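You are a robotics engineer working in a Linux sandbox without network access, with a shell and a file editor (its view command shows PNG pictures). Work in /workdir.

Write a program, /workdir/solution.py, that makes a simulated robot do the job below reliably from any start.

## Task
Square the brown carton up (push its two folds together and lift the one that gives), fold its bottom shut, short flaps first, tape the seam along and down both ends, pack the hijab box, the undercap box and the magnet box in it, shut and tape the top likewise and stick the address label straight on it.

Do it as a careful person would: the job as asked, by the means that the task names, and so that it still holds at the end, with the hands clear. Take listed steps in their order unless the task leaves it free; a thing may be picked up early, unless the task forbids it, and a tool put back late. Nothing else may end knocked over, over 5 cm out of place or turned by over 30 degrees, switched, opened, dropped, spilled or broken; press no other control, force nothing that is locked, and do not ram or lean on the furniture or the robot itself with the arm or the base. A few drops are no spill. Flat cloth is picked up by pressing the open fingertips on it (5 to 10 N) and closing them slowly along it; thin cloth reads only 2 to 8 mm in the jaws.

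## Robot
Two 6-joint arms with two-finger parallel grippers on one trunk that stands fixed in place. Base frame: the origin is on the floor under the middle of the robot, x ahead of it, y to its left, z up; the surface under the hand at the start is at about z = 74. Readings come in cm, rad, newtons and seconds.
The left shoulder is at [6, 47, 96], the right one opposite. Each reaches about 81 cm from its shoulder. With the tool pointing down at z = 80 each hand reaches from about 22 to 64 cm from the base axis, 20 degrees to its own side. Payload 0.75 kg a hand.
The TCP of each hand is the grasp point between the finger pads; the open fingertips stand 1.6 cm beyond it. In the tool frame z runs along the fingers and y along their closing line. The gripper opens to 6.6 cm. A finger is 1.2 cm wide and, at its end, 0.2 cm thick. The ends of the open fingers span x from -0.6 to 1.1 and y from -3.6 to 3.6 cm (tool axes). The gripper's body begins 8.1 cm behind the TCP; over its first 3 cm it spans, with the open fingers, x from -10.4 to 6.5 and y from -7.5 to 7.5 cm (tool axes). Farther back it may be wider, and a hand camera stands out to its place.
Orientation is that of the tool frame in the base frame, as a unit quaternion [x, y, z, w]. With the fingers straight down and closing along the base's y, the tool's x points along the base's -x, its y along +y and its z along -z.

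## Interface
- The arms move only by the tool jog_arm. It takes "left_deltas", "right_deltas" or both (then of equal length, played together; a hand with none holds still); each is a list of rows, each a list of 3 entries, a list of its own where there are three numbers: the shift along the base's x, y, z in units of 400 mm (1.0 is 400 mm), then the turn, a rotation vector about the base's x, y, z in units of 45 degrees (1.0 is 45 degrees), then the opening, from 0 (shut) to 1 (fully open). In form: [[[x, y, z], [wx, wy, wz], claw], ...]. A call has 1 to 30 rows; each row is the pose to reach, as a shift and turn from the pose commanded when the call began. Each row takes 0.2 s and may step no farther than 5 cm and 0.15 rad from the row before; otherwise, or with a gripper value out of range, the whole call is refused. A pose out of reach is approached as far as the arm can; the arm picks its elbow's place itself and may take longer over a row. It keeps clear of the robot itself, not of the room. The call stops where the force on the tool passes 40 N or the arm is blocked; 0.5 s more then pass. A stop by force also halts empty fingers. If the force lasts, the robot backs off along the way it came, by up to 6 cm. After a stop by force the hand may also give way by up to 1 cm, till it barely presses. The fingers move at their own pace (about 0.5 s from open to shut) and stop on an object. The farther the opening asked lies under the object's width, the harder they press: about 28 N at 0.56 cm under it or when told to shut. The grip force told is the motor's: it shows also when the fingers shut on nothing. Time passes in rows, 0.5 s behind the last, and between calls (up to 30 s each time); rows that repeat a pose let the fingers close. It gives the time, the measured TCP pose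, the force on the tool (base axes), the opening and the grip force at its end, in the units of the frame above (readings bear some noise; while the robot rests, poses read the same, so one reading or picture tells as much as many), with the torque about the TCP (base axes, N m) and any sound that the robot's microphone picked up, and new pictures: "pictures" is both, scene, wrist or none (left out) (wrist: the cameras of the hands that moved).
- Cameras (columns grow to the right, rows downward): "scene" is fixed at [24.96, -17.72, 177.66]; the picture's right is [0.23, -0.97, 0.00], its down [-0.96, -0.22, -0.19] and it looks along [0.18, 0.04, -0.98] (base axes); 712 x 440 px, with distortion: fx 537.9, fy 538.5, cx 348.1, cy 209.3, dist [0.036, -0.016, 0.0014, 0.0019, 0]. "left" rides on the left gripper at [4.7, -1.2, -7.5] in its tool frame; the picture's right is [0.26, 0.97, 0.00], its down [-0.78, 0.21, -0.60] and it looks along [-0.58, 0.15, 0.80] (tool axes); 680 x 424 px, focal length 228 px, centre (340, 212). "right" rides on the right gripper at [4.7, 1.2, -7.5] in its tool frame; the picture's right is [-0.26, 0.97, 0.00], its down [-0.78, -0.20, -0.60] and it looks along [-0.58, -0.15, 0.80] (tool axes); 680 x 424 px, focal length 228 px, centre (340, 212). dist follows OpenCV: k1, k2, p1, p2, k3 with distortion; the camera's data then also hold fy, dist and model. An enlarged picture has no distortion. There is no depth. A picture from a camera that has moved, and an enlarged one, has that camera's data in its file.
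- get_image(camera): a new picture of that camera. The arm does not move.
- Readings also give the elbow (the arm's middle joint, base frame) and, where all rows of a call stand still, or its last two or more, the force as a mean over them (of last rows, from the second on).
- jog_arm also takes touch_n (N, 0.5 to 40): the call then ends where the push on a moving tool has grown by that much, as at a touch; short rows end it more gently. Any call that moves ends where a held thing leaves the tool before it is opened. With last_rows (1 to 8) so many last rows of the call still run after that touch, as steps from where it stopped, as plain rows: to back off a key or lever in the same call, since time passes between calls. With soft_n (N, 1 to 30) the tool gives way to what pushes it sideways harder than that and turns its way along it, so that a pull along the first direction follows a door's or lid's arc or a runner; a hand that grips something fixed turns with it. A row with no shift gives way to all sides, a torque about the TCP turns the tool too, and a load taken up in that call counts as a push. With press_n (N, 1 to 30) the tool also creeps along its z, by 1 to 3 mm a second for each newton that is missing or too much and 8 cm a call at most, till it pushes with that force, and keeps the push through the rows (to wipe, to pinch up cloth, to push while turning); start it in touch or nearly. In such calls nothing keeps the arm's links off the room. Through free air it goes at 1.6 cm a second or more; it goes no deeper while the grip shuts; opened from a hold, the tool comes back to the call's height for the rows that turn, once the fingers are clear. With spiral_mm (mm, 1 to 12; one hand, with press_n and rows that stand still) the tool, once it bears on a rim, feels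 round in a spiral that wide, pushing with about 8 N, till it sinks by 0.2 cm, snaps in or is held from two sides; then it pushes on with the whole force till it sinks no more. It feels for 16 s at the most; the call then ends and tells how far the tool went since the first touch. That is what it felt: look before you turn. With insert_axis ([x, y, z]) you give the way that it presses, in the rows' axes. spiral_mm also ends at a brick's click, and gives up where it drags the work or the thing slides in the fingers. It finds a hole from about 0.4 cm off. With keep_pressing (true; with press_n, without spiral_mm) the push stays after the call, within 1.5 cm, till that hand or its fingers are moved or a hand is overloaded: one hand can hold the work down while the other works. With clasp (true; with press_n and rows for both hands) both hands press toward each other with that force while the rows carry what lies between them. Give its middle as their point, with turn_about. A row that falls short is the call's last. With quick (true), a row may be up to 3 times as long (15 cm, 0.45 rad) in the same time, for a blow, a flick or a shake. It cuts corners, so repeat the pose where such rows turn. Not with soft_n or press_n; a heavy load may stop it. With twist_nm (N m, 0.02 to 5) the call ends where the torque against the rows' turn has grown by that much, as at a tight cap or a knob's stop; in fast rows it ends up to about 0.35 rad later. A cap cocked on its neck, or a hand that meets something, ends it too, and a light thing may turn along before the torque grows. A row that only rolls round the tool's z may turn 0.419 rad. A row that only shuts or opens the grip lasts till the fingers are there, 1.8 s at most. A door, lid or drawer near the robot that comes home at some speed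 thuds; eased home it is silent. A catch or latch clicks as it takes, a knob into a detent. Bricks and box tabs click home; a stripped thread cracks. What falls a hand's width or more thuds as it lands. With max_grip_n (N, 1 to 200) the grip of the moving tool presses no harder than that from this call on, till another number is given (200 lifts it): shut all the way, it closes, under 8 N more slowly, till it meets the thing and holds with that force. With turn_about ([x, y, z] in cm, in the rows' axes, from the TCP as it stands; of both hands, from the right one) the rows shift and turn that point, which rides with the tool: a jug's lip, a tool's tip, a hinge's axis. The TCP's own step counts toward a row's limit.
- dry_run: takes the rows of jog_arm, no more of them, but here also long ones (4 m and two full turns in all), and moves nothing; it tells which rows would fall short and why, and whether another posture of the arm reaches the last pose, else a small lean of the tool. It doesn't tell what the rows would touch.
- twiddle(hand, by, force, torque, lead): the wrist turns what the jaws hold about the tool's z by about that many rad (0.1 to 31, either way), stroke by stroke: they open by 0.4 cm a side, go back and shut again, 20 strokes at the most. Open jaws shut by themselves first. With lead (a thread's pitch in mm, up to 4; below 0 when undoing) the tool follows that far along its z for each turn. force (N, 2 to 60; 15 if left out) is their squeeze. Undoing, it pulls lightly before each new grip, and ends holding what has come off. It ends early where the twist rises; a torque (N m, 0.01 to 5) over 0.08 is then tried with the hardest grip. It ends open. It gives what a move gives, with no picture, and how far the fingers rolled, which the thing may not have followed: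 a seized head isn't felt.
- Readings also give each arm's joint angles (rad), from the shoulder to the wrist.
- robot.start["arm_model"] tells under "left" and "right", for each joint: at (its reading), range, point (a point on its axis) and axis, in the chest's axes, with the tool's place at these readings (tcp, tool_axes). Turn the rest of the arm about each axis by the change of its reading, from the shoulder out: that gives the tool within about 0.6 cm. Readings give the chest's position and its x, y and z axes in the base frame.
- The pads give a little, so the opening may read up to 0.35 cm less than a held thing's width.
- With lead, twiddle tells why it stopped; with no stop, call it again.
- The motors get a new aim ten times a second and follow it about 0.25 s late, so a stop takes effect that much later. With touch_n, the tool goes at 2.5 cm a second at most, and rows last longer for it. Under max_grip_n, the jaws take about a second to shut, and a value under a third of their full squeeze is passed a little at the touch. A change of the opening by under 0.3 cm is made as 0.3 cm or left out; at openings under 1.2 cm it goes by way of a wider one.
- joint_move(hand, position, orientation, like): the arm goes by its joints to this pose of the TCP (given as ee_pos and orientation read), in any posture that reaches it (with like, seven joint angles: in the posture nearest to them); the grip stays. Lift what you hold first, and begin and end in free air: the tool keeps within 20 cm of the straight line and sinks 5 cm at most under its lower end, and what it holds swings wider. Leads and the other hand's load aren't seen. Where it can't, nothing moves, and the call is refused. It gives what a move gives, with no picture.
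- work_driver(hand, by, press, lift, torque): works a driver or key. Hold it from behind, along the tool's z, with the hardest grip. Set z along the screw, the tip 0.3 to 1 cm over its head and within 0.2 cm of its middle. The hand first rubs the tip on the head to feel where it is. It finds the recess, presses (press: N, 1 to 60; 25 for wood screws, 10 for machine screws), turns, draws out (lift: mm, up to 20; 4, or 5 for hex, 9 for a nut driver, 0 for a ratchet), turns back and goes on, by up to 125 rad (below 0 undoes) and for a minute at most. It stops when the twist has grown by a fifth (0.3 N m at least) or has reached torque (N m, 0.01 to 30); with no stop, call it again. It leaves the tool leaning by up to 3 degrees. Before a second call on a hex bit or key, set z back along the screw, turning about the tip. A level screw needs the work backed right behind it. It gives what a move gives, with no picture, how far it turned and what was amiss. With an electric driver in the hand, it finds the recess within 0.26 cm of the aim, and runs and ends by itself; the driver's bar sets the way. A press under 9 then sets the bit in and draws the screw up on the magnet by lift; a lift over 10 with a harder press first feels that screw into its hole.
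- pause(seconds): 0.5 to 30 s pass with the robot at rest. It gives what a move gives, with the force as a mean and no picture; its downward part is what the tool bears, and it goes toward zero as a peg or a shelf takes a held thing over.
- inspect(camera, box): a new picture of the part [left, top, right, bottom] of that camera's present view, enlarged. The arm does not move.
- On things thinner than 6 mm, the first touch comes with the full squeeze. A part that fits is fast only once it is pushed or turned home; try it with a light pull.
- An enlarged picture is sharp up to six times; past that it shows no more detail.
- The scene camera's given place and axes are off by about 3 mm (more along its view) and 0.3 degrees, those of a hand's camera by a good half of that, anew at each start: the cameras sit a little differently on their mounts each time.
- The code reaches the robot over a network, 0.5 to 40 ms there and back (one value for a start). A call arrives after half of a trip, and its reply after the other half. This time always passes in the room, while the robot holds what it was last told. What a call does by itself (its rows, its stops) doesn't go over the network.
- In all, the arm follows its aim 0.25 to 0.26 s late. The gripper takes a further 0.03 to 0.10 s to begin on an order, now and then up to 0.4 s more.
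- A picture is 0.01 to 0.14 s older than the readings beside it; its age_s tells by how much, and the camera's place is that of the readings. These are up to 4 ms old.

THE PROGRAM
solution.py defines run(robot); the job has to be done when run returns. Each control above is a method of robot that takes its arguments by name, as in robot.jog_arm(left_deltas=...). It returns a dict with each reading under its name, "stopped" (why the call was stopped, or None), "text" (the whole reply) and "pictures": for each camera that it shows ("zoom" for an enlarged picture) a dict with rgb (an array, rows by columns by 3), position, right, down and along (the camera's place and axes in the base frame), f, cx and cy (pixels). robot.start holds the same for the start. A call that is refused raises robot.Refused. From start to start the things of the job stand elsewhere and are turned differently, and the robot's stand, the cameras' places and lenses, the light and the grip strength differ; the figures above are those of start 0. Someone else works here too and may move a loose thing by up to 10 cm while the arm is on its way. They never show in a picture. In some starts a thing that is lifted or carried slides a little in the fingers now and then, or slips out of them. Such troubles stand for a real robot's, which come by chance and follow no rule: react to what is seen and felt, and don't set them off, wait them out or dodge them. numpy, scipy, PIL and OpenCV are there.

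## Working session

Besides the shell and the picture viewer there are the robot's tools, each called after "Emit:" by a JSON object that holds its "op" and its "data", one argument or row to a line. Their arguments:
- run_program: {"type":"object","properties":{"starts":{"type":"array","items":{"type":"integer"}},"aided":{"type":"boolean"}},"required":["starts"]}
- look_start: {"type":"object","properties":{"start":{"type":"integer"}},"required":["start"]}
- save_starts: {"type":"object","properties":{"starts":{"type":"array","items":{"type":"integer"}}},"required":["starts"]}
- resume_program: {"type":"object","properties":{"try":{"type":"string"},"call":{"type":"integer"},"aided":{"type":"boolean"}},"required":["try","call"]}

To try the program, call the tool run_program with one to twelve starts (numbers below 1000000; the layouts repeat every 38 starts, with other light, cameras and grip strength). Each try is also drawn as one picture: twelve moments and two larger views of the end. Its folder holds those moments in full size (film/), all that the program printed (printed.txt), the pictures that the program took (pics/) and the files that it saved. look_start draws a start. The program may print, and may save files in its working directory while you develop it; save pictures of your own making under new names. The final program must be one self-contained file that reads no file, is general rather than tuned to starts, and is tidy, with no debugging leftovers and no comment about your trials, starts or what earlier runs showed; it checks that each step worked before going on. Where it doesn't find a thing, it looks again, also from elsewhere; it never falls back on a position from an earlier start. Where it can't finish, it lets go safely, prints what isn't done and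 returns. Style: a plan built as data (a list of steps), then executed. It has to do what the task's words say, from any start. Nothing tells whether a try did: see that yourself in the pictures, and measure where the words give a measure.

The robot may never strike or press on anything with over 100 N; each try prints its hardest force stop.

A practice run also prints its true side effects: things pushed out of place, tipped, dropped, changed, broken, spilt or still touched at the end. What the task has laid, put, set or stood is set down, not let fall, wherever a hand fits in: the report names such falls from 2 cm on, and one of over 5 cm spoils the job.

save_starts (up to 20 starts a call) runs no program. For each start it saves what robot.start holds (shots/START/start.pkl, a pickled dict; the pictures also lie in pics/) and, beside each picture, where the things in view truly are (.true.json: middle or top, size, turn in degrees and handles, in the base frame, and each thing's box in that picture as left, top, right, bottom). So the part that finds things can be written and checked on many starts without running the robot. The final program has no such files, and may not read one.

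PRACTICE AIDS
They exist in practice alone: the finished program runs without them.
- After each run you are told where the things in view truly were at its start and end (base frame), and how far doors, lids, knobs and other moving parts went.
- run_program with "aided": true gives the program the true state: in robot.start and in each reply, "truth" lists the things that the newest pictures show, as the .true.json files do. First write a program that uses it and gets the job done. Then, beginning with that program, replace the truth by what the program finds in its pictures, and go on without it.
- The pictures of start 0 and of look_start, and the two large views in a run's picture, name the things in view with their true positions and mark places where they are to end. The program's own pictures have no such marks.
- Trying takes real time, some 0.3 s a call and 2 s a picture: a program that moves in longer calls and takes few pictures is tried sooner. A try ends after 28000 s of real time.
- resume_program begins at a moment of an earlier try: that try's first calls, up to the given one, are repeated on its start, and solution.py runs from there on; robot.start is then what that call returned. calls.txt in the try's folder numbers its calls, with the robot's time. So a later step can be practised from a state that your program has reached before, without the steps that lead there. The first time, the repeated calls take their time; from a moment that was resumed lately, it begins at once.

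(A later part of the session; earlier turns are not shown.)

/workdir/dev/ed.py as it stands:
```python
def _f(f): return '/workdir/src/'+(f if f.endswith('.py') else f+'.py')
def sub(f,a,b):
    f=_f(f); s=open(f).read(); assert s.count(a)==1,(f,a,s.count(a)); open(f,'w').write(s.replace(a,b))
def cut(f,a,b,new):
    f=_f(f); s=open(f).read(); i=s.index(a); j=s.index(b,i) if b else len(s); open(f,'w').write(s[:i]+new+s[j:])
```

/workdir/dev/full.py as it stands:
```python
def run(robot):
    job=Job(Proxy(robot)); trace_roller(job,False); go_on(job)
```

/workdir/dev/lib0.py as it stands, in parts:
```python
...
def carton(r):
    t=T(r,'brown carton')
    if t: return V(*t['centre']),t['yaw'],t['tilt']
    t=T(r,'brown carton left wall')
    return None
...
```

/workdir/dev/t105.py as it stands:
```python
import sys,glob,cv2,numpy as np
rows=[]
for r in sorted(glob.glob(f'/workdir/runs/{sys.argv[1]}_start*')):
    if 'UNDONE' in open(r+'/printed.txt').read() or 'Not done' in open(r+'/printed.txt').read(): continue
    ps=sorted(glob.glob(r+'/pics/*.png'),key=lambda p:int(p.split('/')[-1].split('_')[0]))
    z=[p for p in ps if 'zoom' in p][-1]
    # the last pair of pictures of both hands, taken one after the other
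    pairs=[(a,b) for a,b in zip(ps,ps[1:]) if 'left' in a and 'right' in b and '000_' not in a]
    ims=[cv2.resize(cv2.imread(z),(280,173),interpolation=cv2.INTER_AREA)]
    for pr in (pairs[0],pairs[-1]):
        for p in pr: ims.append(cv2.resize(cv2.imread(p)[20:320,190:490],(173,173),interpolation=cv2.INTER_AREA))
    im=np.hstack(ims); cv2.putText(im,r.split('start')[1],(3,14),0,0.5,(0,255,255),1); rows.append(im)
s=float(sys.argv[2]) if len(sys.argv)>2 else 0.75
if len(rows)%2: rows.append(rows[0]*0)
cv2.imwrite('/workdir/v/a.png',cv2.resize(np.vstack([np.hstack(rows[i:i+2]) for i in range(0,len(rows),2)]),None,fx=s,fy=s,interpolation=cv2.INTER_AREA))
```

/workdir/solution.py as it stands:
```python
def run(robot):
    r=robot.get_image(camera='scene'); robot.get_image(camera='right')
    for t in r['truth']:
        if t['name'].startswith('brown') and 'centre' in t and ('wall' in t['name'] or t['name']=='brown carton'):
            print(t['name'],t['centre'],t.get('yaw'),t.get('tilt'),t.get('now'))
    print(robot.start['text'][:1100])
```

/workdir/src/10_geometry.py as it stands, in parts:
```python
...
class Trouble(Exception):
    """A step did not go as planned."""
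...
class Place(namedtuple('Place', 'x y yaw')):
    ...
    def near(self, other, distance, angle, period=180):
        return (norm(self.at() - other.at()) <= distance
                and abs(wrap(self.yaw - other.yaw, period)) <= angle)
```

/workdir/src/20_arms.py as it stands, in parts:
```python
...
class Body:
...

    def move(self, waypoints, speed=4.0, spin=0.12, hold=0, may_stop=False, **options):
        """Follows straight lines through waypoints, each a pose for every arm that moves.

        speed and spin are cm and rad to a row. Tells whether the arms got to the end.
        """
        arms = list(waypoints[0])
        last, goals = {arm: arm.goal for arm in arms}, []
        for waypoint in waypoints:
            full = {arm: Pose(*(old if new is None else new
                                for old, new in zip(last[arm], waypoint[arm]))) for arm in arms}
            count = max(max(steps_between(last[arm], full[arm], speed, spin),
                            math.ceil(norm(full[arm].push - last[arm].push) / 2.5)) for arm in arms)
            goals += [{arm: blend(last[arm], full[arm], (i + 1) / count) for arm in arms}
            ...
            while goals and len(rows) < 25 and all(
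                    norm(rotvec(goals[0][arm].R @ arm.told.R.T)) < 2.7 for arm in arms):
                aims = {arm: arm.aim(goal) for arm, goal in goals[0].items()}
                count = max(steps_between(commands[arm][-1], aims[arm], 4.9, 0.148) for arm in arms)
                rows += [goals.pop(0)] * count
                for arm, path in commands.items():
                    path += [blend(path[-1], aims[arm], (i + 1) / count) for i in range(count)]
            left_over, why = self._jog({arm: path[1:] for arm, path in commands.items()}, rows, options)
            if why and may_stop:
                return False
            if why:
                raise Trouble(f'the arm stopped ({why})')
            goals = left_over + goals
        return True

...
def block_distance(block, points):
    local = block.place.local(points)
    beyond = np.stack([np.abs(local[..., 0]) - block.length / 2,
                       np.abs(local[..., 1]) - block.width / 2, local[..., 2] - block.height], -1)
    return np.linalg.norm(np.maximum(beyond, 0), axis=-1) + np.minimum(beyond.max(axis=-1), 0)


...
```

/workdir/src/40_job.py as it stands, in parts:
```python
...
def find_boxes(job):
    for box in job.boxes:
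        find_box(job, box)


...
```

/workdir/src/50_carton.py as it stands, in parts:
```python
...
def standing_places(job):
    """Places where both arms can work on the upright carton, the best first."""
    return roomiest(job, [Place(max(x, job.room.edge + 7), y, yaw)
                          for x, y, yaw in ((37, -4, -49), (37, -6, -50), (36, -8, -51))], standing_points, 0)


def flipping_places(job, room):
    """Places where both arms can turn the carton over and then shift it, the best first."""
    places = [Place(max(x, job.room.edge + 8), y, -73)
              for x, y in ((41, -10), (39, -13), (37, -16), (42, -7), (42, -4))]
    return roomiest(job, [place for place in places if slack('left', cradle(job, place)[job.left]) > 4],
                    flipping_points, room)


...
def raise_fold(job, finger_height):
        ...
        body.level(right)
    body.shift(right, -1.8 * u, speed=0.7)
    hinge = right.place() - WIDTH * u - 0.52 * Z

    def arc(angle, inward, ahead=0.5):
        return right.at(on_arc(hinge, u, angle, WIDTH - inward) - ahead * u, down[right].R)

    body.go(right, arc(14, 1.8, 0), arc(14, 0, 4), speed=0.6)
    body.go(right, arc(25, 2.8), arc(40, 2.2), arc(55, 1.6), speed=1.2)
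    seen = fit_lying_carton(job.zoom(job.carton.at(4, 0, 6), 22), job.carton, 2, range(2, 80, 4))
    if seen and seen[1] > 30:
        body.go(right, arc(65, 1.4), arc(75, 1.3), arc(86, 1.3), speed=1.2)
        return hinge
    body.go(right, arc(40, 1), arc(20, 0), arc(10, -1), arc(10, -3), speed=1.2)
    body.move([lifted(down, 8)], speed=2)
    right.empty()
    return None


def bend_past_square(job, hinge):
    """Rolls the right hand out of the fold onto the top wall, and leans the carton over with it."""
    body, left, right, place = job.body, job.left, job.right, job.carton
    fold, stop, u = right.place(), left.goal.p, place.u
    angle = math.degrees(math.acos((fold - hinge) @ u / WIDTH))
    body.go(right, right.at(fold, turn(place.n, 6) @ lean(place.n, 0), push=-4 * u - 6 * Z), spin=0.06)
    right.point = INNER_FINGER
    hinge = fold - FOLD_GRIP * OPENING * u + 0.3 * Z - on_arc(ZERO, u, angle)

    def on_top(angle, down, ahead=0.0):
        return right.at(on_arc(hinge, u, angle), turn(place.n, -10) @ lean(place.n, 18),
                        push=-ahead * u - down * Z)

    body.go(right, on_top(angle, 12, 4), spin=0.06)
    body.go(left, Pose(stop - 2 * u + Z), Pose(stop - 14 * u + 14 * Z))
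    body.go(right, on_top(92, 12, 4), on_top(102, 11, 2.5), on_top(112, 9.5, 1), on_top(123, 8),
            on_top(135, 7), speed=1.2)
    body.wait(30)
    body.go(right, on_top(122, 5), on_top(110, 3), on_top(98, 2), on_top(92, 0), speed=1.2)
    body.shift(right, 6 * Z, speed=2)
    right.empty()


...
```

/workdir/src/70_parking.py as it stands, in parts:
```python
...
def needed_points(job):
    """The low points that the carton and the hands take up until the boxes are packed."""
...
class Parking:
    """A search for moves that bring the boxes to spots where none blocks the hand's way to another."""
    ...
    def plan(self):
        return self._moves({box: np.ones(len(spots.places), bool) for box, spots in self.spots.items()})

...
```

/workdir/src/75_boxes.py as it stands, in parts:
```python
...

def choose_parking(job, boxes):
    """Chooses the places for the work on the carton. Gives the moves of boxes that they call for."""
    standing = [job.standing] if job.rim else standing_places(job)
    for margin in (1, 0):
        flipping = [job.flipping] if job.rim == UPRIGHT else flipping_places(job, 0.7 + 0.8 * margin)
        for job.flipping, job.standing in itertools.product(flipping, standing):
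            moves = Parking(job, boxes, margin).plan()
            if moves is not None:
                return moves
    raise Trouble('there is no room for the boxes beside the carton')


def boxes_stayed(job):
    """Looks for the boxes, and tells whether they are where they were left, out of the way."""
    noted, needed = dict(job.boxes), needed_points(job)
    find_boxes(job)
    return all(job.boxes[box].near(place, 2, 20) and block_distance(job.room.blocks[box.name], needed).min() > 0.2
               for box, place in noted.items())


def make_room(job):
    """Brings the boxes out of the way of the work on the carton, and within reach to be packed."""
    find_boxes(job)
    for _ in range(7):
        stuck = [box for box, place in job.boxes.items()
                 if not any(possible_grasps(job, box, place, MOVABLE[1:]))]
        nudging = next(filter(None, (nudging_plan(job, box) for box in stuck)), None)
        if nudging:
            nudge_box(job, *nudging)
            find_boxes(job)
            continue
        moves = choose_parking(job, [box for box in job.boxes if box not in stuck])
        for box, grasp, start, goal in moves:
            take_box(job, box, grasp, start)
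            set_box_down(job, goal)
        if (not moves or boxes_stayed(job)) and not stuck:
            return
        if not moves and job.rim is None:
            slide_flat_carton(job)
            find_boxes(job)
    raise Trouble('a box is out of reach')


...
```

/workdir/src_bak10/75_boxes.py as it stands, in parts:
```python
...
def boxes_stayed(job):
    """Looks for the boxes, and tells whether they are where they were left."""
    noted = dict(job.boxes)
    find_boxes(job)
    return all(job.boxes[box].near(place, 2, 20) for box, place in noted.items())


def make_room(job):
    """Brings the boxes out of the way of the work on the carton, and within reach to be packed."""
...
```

```bash
cd /workdir/dev; python - <<'E'
from ed import *
cut('75_boxes','def choose_parking(','def boxes_stayed(','''def gap_to_boxes(job):
    """How far the nearest box is from all that the work on the carton takes up."""
    needed = needed_points(job)
    return min(block_distance(job.room.blocks[box.name], needed).min() for box in job.boxes)


def choose_parking(job, boxes):
    """Chooses the places for the work on the carton. Gives the moves of boxes that they call for.

    Where no moves make enough room, the boxes may stay if they are just out of the way.
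    """
    standing, tight = [job.standing] if job.rim else standing_places(job), []
    for margin in (1, 0):
        flipping = [job.flipping] if job.rim == UPRIGHT else flipping_places(job, 0.7 + 0.8 * margin)
        for job.flipping, job.standing in itertools.product(flipping, standing):
            moves = Parking(job, boxes, margin).plan()
            if moves is not None:
                return moves
            tight.append((gap_to_boxes(job), job.flipping, job.standing))
    gap, job.flipping, job.standing = max(tight)
    if gap < -0.3:
        raise Trouble('there is no room for the boxes beside the carton')
    return []


''')
cut('75_boxes','    noted, needed = dict(job.boxes)','def make_room(','''    noted = dict(job.boxes)
    find_boxes(job)
    return all(job.boxes[box].near(place, 2, 20) for box, place in noted.items()) and gap_to_boxes(job) > 0.2


''')
sub('20_arms','''            lost = re.search(r'row (\\d+) \\((\\w+) hand\\): the held thing left', reading['stopped'])
            if lost and not len(getattr(self, lost[2]).extent):
                # The open fingers have only come off something that they touched.
                return goals[int(lost[1]) - 1:], None
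            return [], reading['stopped']
''','''            row = re.search(r'row (\\d+)', reading['stopped'])
            lost = re.search(r'\\((\\w+) hand\\): the held thing left', reading['stopped'])
            # Open fingers that come off something that they touched have lost nothing.
            harmless = lost and not len(getattr(self, lost[1]).extent)
            return goals[int(row[1]) - 1 if row else 0:], None if harmless else reading['stopped']
''')
sub('20_arms','''hold=0, may_stop=False, **options):''','''hold=0, may_stop=False, persist=False, **options):''')
sub('20_arms','''        speed and spin are cm and rad to a row. Tells whether the arms got to the end.
''','''        speed and spin are cm and rad to a row. With persist the arms go on after a first stop.
        Tells whether they got to the end.
''')
sub('20_arms','''            if why and may_stop:
                return False
            if why:
''','''            if why and persist:
                persist = False
            elif why and may_stop:
                return False
            elif why:
''')
sub('50_carton','''    body.go(right, arc(25, 2.8), arc(40, 2.2), arc(55, 1.6), speed=1.2)''','''    body.go(right, arc(25, 2.8), arc(40, 2.2), arc(55, 1.6), speed=1.2, persist=True)''')
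sub('50_carton','''arc(86, 1.3), speed=1.2)''','''arc(86, 1.3), speed=1.2, persist=True, may_stop=True)''')
sub('50_carton','''push=-4 * u - 6 * Z), spin=0.06)''','''push=-4 * u - 6 * Z), spin=0.06,
            persist=True)''')
sub('50_carton','''    body.go(right, on_top(angle, 12, 4), spin=0.06)''','''    body.go(right, on_top(angle, 12, 4), spin=0.06, persist=True)''')
sub('50_carton','''            on_top(135, 7), speed=1.2)''','''            on_top(135, 7), speed=1.2, persist=True)''')
sub('50_carton','''on_top(92, 0), speed=1.2)''','''on_top(92, 0), speed=1.2, persist=True)''')
E
cd ..; sed -n '/^def raise_fold/,/^def is_spread/p' src/50_carton.py | tail -62
```

```text
    body.move([{left: Pose(left.pose.p - 0.3 * Z), right: Pose(right.pose.p + finger_height * Z)}],
              speed=0.7)
    for _ in range(4):
        body.shift(right, -0.81 * u)
        body.level(right)
    body.shift(right, -1.8 * u, speed=0.7)
    hinge = right.place() - WIDTH * u - 0.52 * Z

    def arc(angle, inward, ahead=0.5):
        return right.at(on_arc(hinge, u, angle, WIDTH - inward) - ahead * u, down[right].R)

    body.go(right, arc(14, 1.8, 0), arc(14, 0, 4), speed=0.6)
    body.go(right, arc(25, 2.8), arc(40, 2.2), arc(55, 1.6), speed=1.2, persist=True)
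    seen = fit_lying_carton(job.zoom(job.carton.at(4, 0, 6), 22), job.carton, 2, range(2, 80, 4))
    if seen and seen[1] > 30:
        body.go(right, arc(65, 1.4), arc(75, 1.3), arc(86, 1.3), speed=1.2, persist=True, may_stop=True)
        return hinge
    body.go(right, arc(40, 1), arc(20, 0), arc(10, -1), arc(10, -3), speed=1.2)
    body.move([lifted(down, 8)], speed=2)
    right.empty()
    return None


def bend_past_square(job, hinge):
    """Rolls the right hand out of the fold onto the top wall, and leans the carton over with it."""
    body, left, right, place = job.body, job.left, job.right, job.carton
    fold, stop, u = right.place(), left.goal.p, place.u
    angle = math.degrees(math.acos((fold - hinge) @ u / WIDTH))
    body.go(right, right.at(fold, turn(place.n, 6) @ lean(place.n, 0), push=-4 * u - 6 * Z), spin=0.06,
            persist=True)
    right.point = INNER_FINGER
    hinge = fold - FOLD_GRIP * OPENING * u + 0.3 * Z - on_arc(ZERO, u, angle)

    def on_top(angle, down, ahead=0.0):
        return right.at(on_arc(hinge, u, angle), turn(place.n, -10) @ lean(place.n, 18),
                        push=-ahead * u - down * Z)

    body.go(right, on_top(angle, 12, 4), spin=0.06, persist=True)
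    body.go(left, Pose(stop - 2 * u + Z), Pose(stop - 14 * u + 14 * Z))
    body.go(right, on_top(92, 12, 4), on_top(102, 11, 2.5), on_top(112, 9.5, 1), on_top(123, 8),
            on_top(135, 7), speed=1.2, persist=True)
    body.wait(30)
    body.go(right, on_top(122, 5), on_top(110, 3), on_top(98, 2), on_top(92, 0), speed=1.2, persist=True)
    body.shift(right, 6 * Z, speed=2)
    right.empty()


def square_up(job):
    for finger_height in (0.88, 0.8, 0.96, 0.88, 0.72, 1.04):
        slide_flat_carton(job)
        hinge = raise_fold(job, finger_height)
        if hinge is not None:
            break
    else:
        raise Trouble('the flat carton does not open')
    bend_past_square(job, hinge)
    note_carton(job, job.carton, WIDTH + 0.5)
    if abs(find_lying_carton(job) - 90) > 13:
        raise Trouble('the carton does not stay square')


def is_spread(job):
```

```bash
cd /workdir; rm -rf src_bak17; cp -r src src_bak17; python build.py dev dev/full.py; python dev/t105.py 192 0.8; cat build.py
```

```text
3270 lines
#!/usr/bin/env python3
"""build.py final | dev FILE"""
import sys,glob
src='\n\n'.join(open(f).read().rstrip('\n')+'\n' for f in sorted(glob.glob('/workdir/src/[0-9]*.py')))
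if sys.argv[1]=='dev':
    src+='\n\n'+open('/workdir/dev/harness.py').read()+'\n\n'+open(sys.argv[2]).read()
open('/workdir/solution.py','w').write(src); compile(src,'solution.py','exec'); print(len(src.split('\n')),'lines')
```

View /workdir/v/a.png

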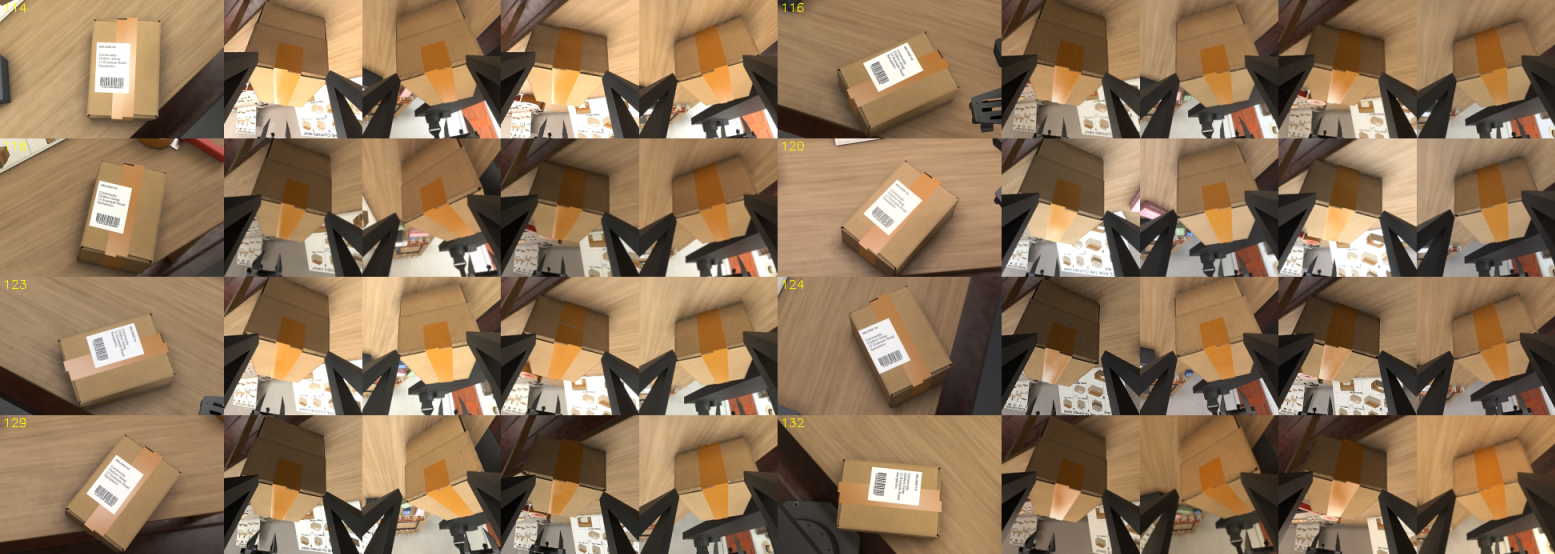

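Emit:
{"op": "run_program", "data": {
  "starts": [125,145,127,131,155,171,172,178,185,152,177],
  "aided": true
}}

```text
start 125: the program ran to its end; ended at 1324 s after 674 calls; force stops 0; side effects: none; picture: runs/199_start125/film.png
truly, at the start (base frame, cm): brown carton middle [41.6, -6.8, 74.2], turned -58.0 degrees; hijab box middle [44.3, 21.5, 75.9], turned -99.0 degrees; brown carton inside top [37.8, -9.1, 81.8], turned -58.0 degrees; undercap box middle [32.9, 17.1, 75.7], turned 25.0 degrees; magnet box middle [38.8, 38.4, 75.3], turned -69.0 degrees; address label middle [64.2, 25.5, 81.5], turned -115.0 degrees; brown carton left bottom flap middle [32.5, -8.3, 74.8], turned to 0.0 degrees (shut 90.0, open 0.0); brown carton front bottom flap middle [34.0, -11.5, 74.2], turned to 0.0 degrees (shut 90.0, open 0.0); brown carton left wall middle [39.7, -3.8, 74.8], turned to 2.0 degrees (shut 90.0, open 0.0); brown carton left top flap middle [46.9, 0.7, 74.8], turned to 0.0 degrees (shut 90.0, open 0.0); brown carton front top flap middle [49.1, -2.1, 74.2], turned to 0.0 degrees (shut 90.0, open 0.0); brown carton back bottom flap middle [42.0, -24.2, 75.1], turned to 0.0 degrees (shut 90.0, open 0.0); rung bracket middle [44.1, 45.5, 76.1], turned -86.0 degrees; rung bracket middle [38.3, 45.5, 76.1], turned -90.0 degrees; rung bracket middle [49.9, 45.5, 76.1], turned -94.0 degrees; label feeder middle [66.5, 24.4, 77.7], turned -115.0 degrees
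truly, at the end (base frame, cm): brown carton middle [42.0, -10.2, 79.2], turned -47.0 degrees; address label middle [39.2, -14.3, 84.5], turned -137.0 degrees; rung bracket middle [32.5, 45.5, 76.1], turned -94.0 degrees; rung bracket middle [38.3, 45.5, 76.1], turned -90.0 degrees; brown carton back top flap middle [34.1, -18.6, 84.3], turned to 90.1 degrees (shut 90.0, open 0.0); brown carton left top flap middle [31.7, -10.3, 83.7], turned to 93.0 degrees (shut 90.0, open 0.0); brown carton back wall middle [31.3, -21.2, 79.2], turned to 92.4 degrees (shut 90.0, open 0.0); rung bracket middle [44.1, 45.5, 76.1], turned -86.0 degrees; brown carton left wall middle [29.0, -7.6, 79.2], turned to 87.6 degrees (shut 90.0, open 0.0); rung middle [46.5, 50.7, 75.9], turned 0.0 degrees; rung bracket middle [49.9, 45.5, 76.1], turned -94.0 degrees; brown carton front top flap middle [39.3, -12.9, 84.3], turned to 90.1 degrees (shut 90.0, open 0.0); brown carton right top flap middle [41.6, -21.2, 83.9], turned to 90.8 degrees (shut 90.0, open 0.0); rung middle [46.5, 55.5, 75.9], turned 0.0 degrees; rung rest middle [46.5, 55.5, 75.0], turned -90.0 degrees; rung bracket middle [55.7, 45.5, 76.1], turned -90.0 degrees
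truly, parts that move: brown carton left bottom flap turns from 90 (shut) to 0 (open) degrees: 0 at the start, 0 to 155 on the way, 90 at the end; brown carton front bottom flap turns from 90 (shut) to 0 (open) degrees: 0 at the start, 0 to 90.4 on the way, 90 at the end; brown carton left wall turns from 90 (shut) to 0 (open) degrees: 2 at the start, 2 to 135 on the way, 87.6 at the end; brown carton left top flap turns from 90 (shut) to 0 (open) degrees: 0 at the start, 0 to 153.9 on the way, 93 at the end; brown carton front top flap turns from 90 (shut) to 0 (open) degrees: 0 at the start, -85.1 to 90.4 on the way, 90.1 at the end; brown carton back bottom flap turns from 90 (shut) to 0 (open) degrees: 0 at the start, 0 to 90.5 on the way, 90 at the end; brown carton back wall turns from 90 (shut) to 0 (open) degrees: 178 at the start, 45 to 178 on the way, 92.4 at the end; brown carton back top flap turns from 90 (shut) to 0 (open) degrees: 0 at the start, -67.8 to 90.4 on the way, 90.1 at the end
ALL DONE

start 145: the program ran to its end; ended at 1335 s after 709 calls; force stops 0; side effects: none; picture: runs/199_start145/film.png
truly, at the start (base frame, cm): hijab box middle [54.5, 0.5, 75.9], turned -172.0 degrees; brown carton inside top [49.4, -15.9, 81.8], turned -95.0 degrees; undercap box middle [38.0, 15.4, 75.7], turned 5.0 degrees; magnet box middle [42.2, 3.3, 75.3], turned 175.0 degrees; address label middle [57.4, 16.4, 81.5], turned -119.0 degrees; rung bracket middle [37.5, 30.5, 76.1], turned -94.0 degrees; brown carton back bottom flap middle [43.6, -30.4, 75.1], turned to 0.0 degrees (shut 90.0, open 0.0); brown carton front bottom flap middle [44.9, -15.5, 74.2], turned to 0.0 degrees (shut 90.0, open 0.0); rung bracket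 middle [43.3, 30.5, 76.1], turned -90.0 degrees; brown carton left bottom flap middle [45.6, -12.0, 74.8], turned to 0.0 degrees (shut 90.0, open 0.0); label feeder middle [59.7, 15.2, 77.7], turned -119.0 degrees; rung bracket middle [49.1, 30.5, 76.1], turned -86.0 degrees; brown carton back wall middle [52.5, -31.2, 75.1], turned to 178.0 degrees (shut 90.0, open 0.0); brown carton left wall middle [54.1, -12.8, 74.8], turned to 2.0 degrees (shut 90.0, open 0.0); rung bracket middle [54.9, 30.5, 76.1], turned -94.0 degrees; rung middle [51.5, 35.7, 75.9], turned 0.0 degrees
truly, at the end (base frame, cm): brown carton middle [42.6, -10.0, 79.2], turned -46.0 degrees; address label middle [39.1, -13.6, 84.5], turned -138.0 degrees; brown carton back top flap middle [34.6, -18.4, 84.3], turned to 90.0 degrees (shut 90.0, open 0.0); brown carton back wall middle [31.9, -21.0, 79.3], turned to 92.4 degrees (shut 90.0, open 0.0); brown carton left top flap middle [32.2, -10.1, 83.7], turned to 93.0 degrees (shut 90.0, open 0.0); brown carton right top flap middle [42.2, -21.0, 83.7], turned to 92.9 degrees (shut 90.0, open 0.0); rung bracket middle [37.5, 30.5, 76.1], turned -94.0 degrees; brown carton front top flap middle [39.8, -12.6, 84.3], turned to 90.1 degrees (shut 90.0, open 0.0); brown carton left wall middle [29.5, -7.4, 79.2], turned to 87.6 degrees (shut 90.0, open 0.0); rung bracket middle [43.3, 30.5, 76.1], turned -90.0 degrees; brown carton right wall middle [44.9, -23.6, 79.2], turned to 87.6 degrees (shut 90.0, open 0.0); rung bracket middle [49.1, 30.5, 76.1], turned -86.0 degrees; rung middle [51.5, 35.7, 75.9], turned 0.0 degrees; rung middle [51.5, 40.5, 75.9], turned 0.0 degrees; rung middle [51.5, 45.3, 75.9], turned 0.0 degrees; rung rest middle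 [51.5, 40.5, 75.0], turned -90.0 degrees
truly, parts that move: brown carton back bottom flap turns from 90 (shut) to 0 (open) degrees: 0 at the start, -1.4 to 90.4 on the way, 90 at the end; brown carton front bottom flap turns from 90 (shut) to 0 (open) degrees: 0 at the start, -1.5 to 90.4 on the way, 90 at the end; brown carton left bottom flap turns from 90 (shut) to 0 (open) degrees: 0 at the start, 0 to 154.7 on the way, 89.7 at the end; brown carton back wall turns from 90 (shut) to 0 (open) degrees: 178 at the start, 45 to 178 on the way, 92.4 at the end; brown carton left wall turns from 90 (shut) to 0 (open) degrees: 2 at the start, 2 to 135 on the way, 87.6 at the end; brown carton left top flap turns from 90 (shut) to 0 (open) degrees: 0 at the start, -1.5 to 153.9 on the way, 93 at the end; brown carton front top flap turns from 90 (shut) to 0 (open) degrees: 0 at the start, -86.1 to 90.4 on the way, 90.1 at the end; brown carton back top flap turns from 90 (shut) to 0 (open) degrees: 0 at the start, -67.5 to 90.4 on the way, 90 at the end
ALL DONE

start 127: the program ran to its end; ended at 1326 s after 705 calls; force stops 0; side effects: none; picture: runs/199_start127/film.png
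truly, at the start (base frame, cm): brown carton middle [39.4, -13.2, 74.2], turned -82.0 degrees; hijab box middle [45.4, 9.2, 75.9], turned 178.0 degrees; brown carton inside top [35.0, -13.9, 81.8], turned -82.0 degrees; undercap box middle [38.2, 19.3, 75.7], turned -1.0 degrees; magnet box middle [32.9, 6.3, 75.3], turned 95.0 degrees; address label middle [52.7, 24.1, 81.5], turned -79.0 degrees; brown carton left bottom flap middle [30.5, -11.0, 74.8], turned to 0.0 degrees (shut 90.0, open 0.0); brown carton front bottom flap middle [30.6, -14.5, 74.2], turned to 0.0 degrees (shut 90.0, open 0.0); brown carton left wall middle [38.9, -9.7, 74.8], turned to 2.0 degrees (shut 90.0, open 0.0); brown carton back bottom flap middle [32.8, -29.4, 75.1], turned to 0.0 degrees (shut 90.0, open 0.0); brown carton left top flap middle [47.3, -8.5, 74.8], turned to 0.0 degrees (shut 90.0, open 0.0); brown carton back wall middle [41.6, -28.1, 75.1], turned to 178.0 degrees (shut 90.0, open 0.0); label feeder middle [55.3, 24.5, 77.7], turned -79.0 degrees; rung bracket middle [32.5, 35.5, 76.1], turned -94.0 degrees; rung bracket middle [38.3, 35.5, 76.1], turned -90.0 degrees; brown carton front top flap middle [48.2, -11.9, 74.2], turned to 0.0 degrees (shut 90.0, open 0.0)
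truly, at the end (base frame, cm): brown carton middle [42.1, -10.3, 79.2], turned -48.0 degrees; address label middle [38.8, -13.9, 84.5], turned -136.0 degrees; rung bracket middle [32.5, 35.5, 76.1], turned -94.0 degrees; rung bracket middle [38.3, 35.5, 76.1], turned -90.0 degrees; red tape gun middle [45.4, -47.4, 76.9], turned 8.0 degrees; rung bracket middle [44.1, 35.5, 76.1], turned -86.0 degrees; rung middle [46.5, 40.7, 75.9], turned 0.0 degrees; rung middle [46.5, 45.5, 75.9], turned 0.0 degrees; rung middle [46.5, 50.3, 75.9], turned 0.0 degrees; rung rest middle [46.5, 45.5, 75.0], turned -90.0 degrees; rung bracket middle [49.9, 35.5, 76.1], turned -94.0 degrees; brown carton right top flap middle [41.5, -21.2, 83.8], turned to 91.4 degrees (shut 90.0, open 0.0); brown carton back top flap middle [34.0, -18.5, 84.3], turned to 90.1 degrees (shut 90.0, open 0.0); brown carton back wall middle [31.2, -21.1, 79.2], turned to 92.5 degrees (shut 90.0, open 0.0); rung bracket middle [55.7, 35.5, 76.1], turned -90.0 degrees; brown carton right wall middle [44.1, -23.9, 79.2], turned to 87.5 degrees (shut 90.0, open 0.0)
truly, parts that move: brown carton left bottom flap turns from 90 (shut) to 0 (open) degrees: 0 at the start, 0 to 156 on the way, 90.1 at the end; brown carton front bottom flap turns from 90 (shut) to 0 (open) degrees: 0 at the start, -1.5 to 90.5 on the way, 90 at the end; brown carton left wall turns from 90 (shut) to 0 (open) degrees: 2 at the start, 2 to 135 on the way, 87.5 at the end; brown carton back bottom flap turns from 90 (shut) to 0 (open) degrees: 0 at the start, -1.5 to 90.4 on the way, 90 at the end; brown carton left top flap turns from 90 (shut) to 0 (open) degrees: 0 at the start, 0 to 155.5 on the way, 94.1 at the end; brown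 carton back wall turns from 90 (shut) to 0 (open) degrees: 178 at the start, 45 to 178 on the way, 92.5 at the end; brown carton front top flap turns from 90 (shut) to 0 (open) degrees: 0 at the start, -73.7 to 90.3 on the way, 90.1 at the end; brown carton back top flap turns from 90 (shut) to 0 (open) degrees: 0 at the start, -71.4 to 90.4 on the way, 90.1 at the end
Trying to pack the undercap box: the undercap box is no longer where it was.
ALL DONE

start 131: the program ran to its end; ended at 1324 s after 702 calls; force stops 0; side effects: none; picture: runs/199_start131/film.png
truly, at the start (base frame, cm): brown carton middle [38.5, -8.0, 74.2], turned -91.0 degrees; hijab box middle [35.2, 7.8, 75.9], turned 177.0 degrees; brown carton inside top [34.0, -7.9, 81.8], turned -91.0 degrees; undercap box middle [33.3, 17.3, 75.7], turned 1.0 degrees; magnet box middle [55.8, 26.2, 75.3], turned 68.0 degrees; address label middle [53.6, 12.3, 81.5], turned -80.0 degrees; brown carton back wall middle [38.3, -23.0, 75.1], turned to 178.0 degrees (shut 90.0, open 0.0); brown carton back bottom flap middle [29.5, -22.9, 75.1], turned to 0.0 degrees (shut 90.0, open 0.0); brown carton back top flap middle [47.2, -23.1, 75.1], turned to 0.0 degrees (shut 90.0, open 0.0); brown carton left wall middle [38.5, -4.5, 74.8], turned to 2.0 degrees (shut 90.0, open 0.0); brown carton front bottom flap middle [29.6, -7.9, 74.2], turned to 0.0 degrees (shut 90.0, open 0.0); brown carton front top flap middle [47.4, -8.1, 74.2], turned to 0.0 degrees (shut 90.0, open 0.0); brown carton left bottom flap middle [30.0, -4.4, 74.8], turned to 0.0 degrees (shut 90.0, open 0.0); brown carton left top flap middle [47.0, -4.6, 74.8], turned to 0.0 degrees (shut 90.0, open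 0.0); rung bracket middle [32.5, 35.5, 76.1], turned -94.0 degrees; rung bracket middle [38.3, 35.5, 76.1], turned -90.0 degrees
truly, at the end (base frame, cm): brown carton middle [42.7, -10.2, 79.2], turned -47.0 degrees; address label middle [39.5, -13.8, 84.5], turned -134.0 degrees; rung bracket middle [32.5, 35.5, 76.1], turned -94.0 degrees; rung bracket middle [38.3, 35.5, 76.1], turned -90.0 degrees; rung bracket middle [44.1, 35.5, 76.1], turned -86.0 degrees; rung middle [46.5, 40.7, 75.9], turned 0.0 degrees; red tape gun middle [48.4, -47.9, 76.9], turned 24.0 degrees; rung middle [46.5, 45.5, 75.9], turned 0.0 degrees; rung bracket middle [49.9, 35.5, 76.1], turned -94.0 degrees; rung rest middle [46.5, 45.5, 75.0], turned -90.0 degrees; rung middle [46.5, 50.3, 75.9], turned 0.0 degrees; brown carton right top flap middle [42.3, -21.2, 83.8], turned to 91.9 degrees (shut 90.0, open 0.0); brown carton back top flap middle [34.8, -18.6, 84.3], turned to 90.0 degrees (shut 90.0, open 0.0); brown carton back wall middle [32.0, -21.2, 79.2], turned to 92.5 degrees (shut 90.0, open 0.0); rung bracket middle [55.7, 35.5, 76.1], turned -90.0 degrees; brown carton right wall middle [45.1, -23.9, 79.2], turned to 87.5 degrees (shut 90.0, open 0.0)
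truly, parts that move: brown carton back wall turns from 90 (shut) to 0 (open) degrees: 178 at the start, 45 to 178 on the way, 92.5 at the end; brown carton back bottom flap turns from 90 (shut) to 0 (open) degrees: 0 at the start, -1.5 to 90.4 on the way, 90 at the end; brown carton back top flap turns from 90 (shut) to 0 (open) degrees: 0 at the start, -70.7 to 90.4 on the way, 90 at the end; brown carton left wall turns from 90 (shut) to 0 (open) degrees: 2 at the start, 2 to 135 on the way, 87.5 at the end; brown carton front bottom flap turns from 90 (shut) to 0 (open) degrees: 0 at the start, -1.5 to 90.4 on the way, 90 at the end; brown carton front top flap turns from 90 (shut) to 0 (open) degrees: 0 at the start, -77.1 to 90.4 on the way, 90.1 at the end; brown carton left bottom flap turns from 90 (shut) to 0 (open) degrees: 0 at the start, 0 to 154.3 on the way, 89.8 at the end; brown carton left top flap turns from 90 (shut) to 0 (open) degrees: 0 at the start, 0 to 154.7 on the way, 93.5 at the end
Trying to pack the hijab box: the hijab box is no longer where it was.
ALL DONE

start 155: the program ran to its end; ended at 1499 s after 826 calls; force stops 0; side effects: none; picture: runs/199_start155/film.png
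truly, at the start (base frame, cm): hijab box middle [32.8, 5.4, 75.9], turned -3.0 degrees; brown carton inside top [39.5, -15.5, 81.8], turned -90.0 degrees; undercap box middle [52.5, 1.5, 75.7], turned -29.0 degrees; magnet box middle [30.3, 22.7, 75.3], turned 153.0 degrees; address label middle [56.0, 14.0, 81.5], turned -90.0 degrees; brown carton back wall middle [44.0, -30.5, 75.1], turned to 178.0 degrees (shut 90.0, open 0.0); brown carton back top flap middle [52.9, -30.5, 75.1], turned to 0.0 degrees (shut 90.0, open 0.0); brown carton back bottom flap middle [35.1, -30.5, 75.1], turned to 0.0 degrees (shut 90.0, open 0.0); brown carton front top flap middle [52.9, -15.5, 74.2], turned to 0.0 degrees (shut 90.0, open 0.0); brown carton left wall middle [44.0, -12.0, 74.8], turned to 2.0 degrees (shut 90.0, open 0.0); brown carton left top flap middle [52.5, -12.0, 74.8], turned to 0.0 degrees (shut 90.0, open 0.0); brown carton front bottom flap middle [35.1, -15.5, 74.2], turned to 0.0 degrees (shut 90.0, open 0.0); brown carton left bottom flap middle [35.5, -12.0, 74.8], turned to 0.0 degrees (shut 90.0, open 0.0); red tape gun middle [47.4, -56.6, 76.9], turned 10.0 degrees; leaflet middle [80.9, -24.0, 87.3], turned -90.0 degrees; rung bracket middle [32.5, 30.5, 76.1], turned -94.0 degrees
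truly, at the end (base frame, cm): brown carton middle [42.0, -10.2, 79.2], turned -46.0 degrees; address label middle [37.7, -13.6, 84.6], turned -135.0 degrees; rung bracket middle [32.5, 30.5, 76.1], turned -94.0 degrees; rung bracket middle [38.3, 30.5, 76.1], turned -90.0 degrees; rung bracket middle [44.1, 30.5, 76.1], turned -86.0 degrees; rung middle [46.5, 35.7, 75.9], turned 0.0 degrees; rung middle [46.5, 40.5, 75.9], turned 0.0 degrees; rung middle [46.5, 45.3, 75.9], turned 0.0 degrees; rung rest middle [46.5, 40.5, 75.0], turned -90.0 degrees; red tape gun middle [48.8, -58.3, 76.9], turned 18.0 degrees; rung bracket middle [49.9, 30.5, 76.1], turned -94.0 degrees; brown carton right top flap middle [41.6, -21.0, 83.9], turned to 90.5 degrees (shut 90.0, open 0.0); brown carton back top flap middle [33.9, -18.5, 84.3], turned to 89.8 degrees (shut 90.0, open 0.0); rung bracket middle [55.7, 30.5, 76.1], turned -90.0 degrees; brown carton back wall middle [31.2, -21.1, 79.2], turned to 91.7 degrees (shut 90.0, open 0.0); brown carton right wall middle [44.3, -23.7, 79.2], turned to 88.3 degrees (shut 90.0, open 0.0)
truly, parts that move: brown carton back wall turns from 90 (shut) to 0 (open) degrees: 178 at the start, 45 to 178 on the way, 91.7 at the end; brown carton back top flap turns from 90 (shut) to 0 (open) degrees: 0 at the start, -68.7 to 90.4 on the way, 89.8 at the end; brown carton back bottom flap turns from 90 (shut) to 0 (open) degrees: 0 at the start, -1.5 to 90.5 on the way, 90 at the end; brown carton front top flap turns from 90 (shut) to 0 (open) degrees: 0 at the start, -77.9 to 90.3 on the way, 89.3 at the end; brown carton left wall turns from 90 (shut) to 0 (open) degrees: 2 at the start, 2 to 135 on the way, 88.3 at the end; brown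 carton left top flap turns from 90 (shut) to 0 (open) degrees: 0 at the start, 0 to 154 on the way, 89.7 at the end; brown carton front bottom flap turns from 90 (shut) to 0 (open) degrees: 0 at the start, -1.5 to 90.5 on the way, 90 at the end; brown carton left bottom flap turns from 90 (shut) to 0 (open) degrees: 0 at the start, 0 to 154.4 on the way, 89.9 at the end
Trying to tape the bottom: the tape does not cover the seam and both ends.
Trying to pack the magnet box: the magnet box is no longer where it was.
ALL DONE

start 171: the program ran to its end; ended at 1291 s after 686 calls; force stops 0; side effects: none; picture: runs/199_start171/film.png
truly, at the start (base frame, cm): brown carton middle [36.8, -12.2, 74.2], turned -87.0 degrees; hijab box middle [38.4, 8.1, 75.9], turned 11.0 degrees; brown carton inside top [32.3, -12.4, 81.8], turned -87.0 degrees; undercap box middle [34.2, 20.7, 75.7], turned -162.0 degrees; magnet box middle [45.8, 20.0, 75.3], turned -59.0 degrees; address label middle [56.5, 14.9, 81.5], turned -87.0 degrees; brown carton left wall middle [36.6, -8.7, 74.8], turned to 2.0 degrees (shut 90.0, open 0.0); brown carton left bottom flap middle [28.1, -9.1, 74.8], turned to 0.0 degrees (shut 90.0, open 0.0); brown carton front bottom flap middle [27.9, -12.6, 74.2], turned to 0.0 degrees (shut 90.0, open 0.0); brown carton left top flap middle [45.1, -8.3, 74.8], turned to 0.0 degrees (shut 90.0, open 0.0); brown carton front top flap middle [45.6, -11.7, 74.2], turned to 0.0 degrees (shut 90.0, open 0.0); brown carton back wall middle [37.5, -27.2, 75.1], turned to 178.0 degrees (shut 90.0, open 0.0); brown carton back bottom flap middle [28.6, -27.6, 75.1], turned to 0.0 degrees (shut 90.0, open 0.0); rung bracket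 middle [38.3, 35.5, 76.1], turned -90.0 degrees; rung bracket middle [32.5, 35.5, 76.1], turned -94.0 degrees; brown carton back top flap middle [46.4, -26.7, 75.1], turned to 0.0 degrees (shut 90.0, open 0.0)
truly, at the end (base frame, cm): brown carton middle [42.1, -10.2, 79.2], turned -45.0 degrees; address label middle [38.3, -13.5, 84.5], turned -136.0 degrees; rung bracket middle [32.5, 35.5, 76.1], turned -94.0 degrees; rung bracket middle [38.3, 35.5, 76.1], turned -90.0 degrees; rung bracket middle [44.1, 35.5, 76.1], turned -86.0 degrees; rung middle [46.5, 40.7, 75.9], turned 0.0 degrees; rung middle [46.5, 45.5, 75.9], turned 0.0 degrees; red tape gun middle [50.2, -48.3, 76.9], turned 7.0 degrees; rung bracket middle [49.9, 35.5, 76.1], turned -94.0 degrees; rung rest middle [46.5, 45.5, 75.0], turned -90.0 degrees; rung middle [46.5, 50.3, 75.9], turned 0.0 degrees; brown carton right top flap middle [41.9, -21.2, 83.8], turned to 91.7 degrees (shut 90.0, open 0.0); brown carton back top flap middle [34.3, -18.7, 84.3], turned to 90.1 degrees (shut 90.0, open 0.0); brown carton back wall middle [31.6, -21.4, 79.2], turned to 92.4 degrees (shut 90.0, open 0.0); rung bracket middle [55.7, 35.5, 76.1], turned -90.0 degrees; brown carton right wall middle [44.7, -23.8, 79.2], turned to 87.6 degrees (shut 90.0, open 0.0)
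truly, parts that move: brown carton left wall turns from 90 (shut) to 0 (open) degrees: 2 at the start, 2 to 135 on the way, 87.6 at the end; brown carton left bottom flap turns from 90 (shut) to 0 (open) degrees: 0 at the start, 0 to 155.2 on the way, 90.5 at the end; brown carton front bottom flap turns from 90 (shut) to 0 (open) degrees: 0 at the start, -1.5 to 90.5 on the way, 90 at the end; brown carton left top flap turns from 90 (shut) to 0 (open) degrees: 0 at the start, 0 to 152.7 on the way, 92.3 at the end; brown carton front top flap turns from 90 (shut) to 0 (open) degrees: 0 at the start, -76.2 to 90.4 on the way, 90.1 at the end; brown carton back wall turns from 90 (shut) to 0 (open) degrees: 178 at the start, 45 to 178 on the way, 92.4 at the end; brown carton back bottom flap turns from 90 (shut) to 0 (open) degrees: 0 at the start, -1.4 to 90.4 on the way, 90 at the end; brown carton back top flap turns from 90 (shut) to 0 (open) degrees: 0 at the start, -71.2 to 90.4 on the way, 90.1 at the end
ALL DONE

start 172: the program ran to its end; ended at 1365 s after 720 calls; force stops 0; side effects: none; picture: runs/199_start172/film.png
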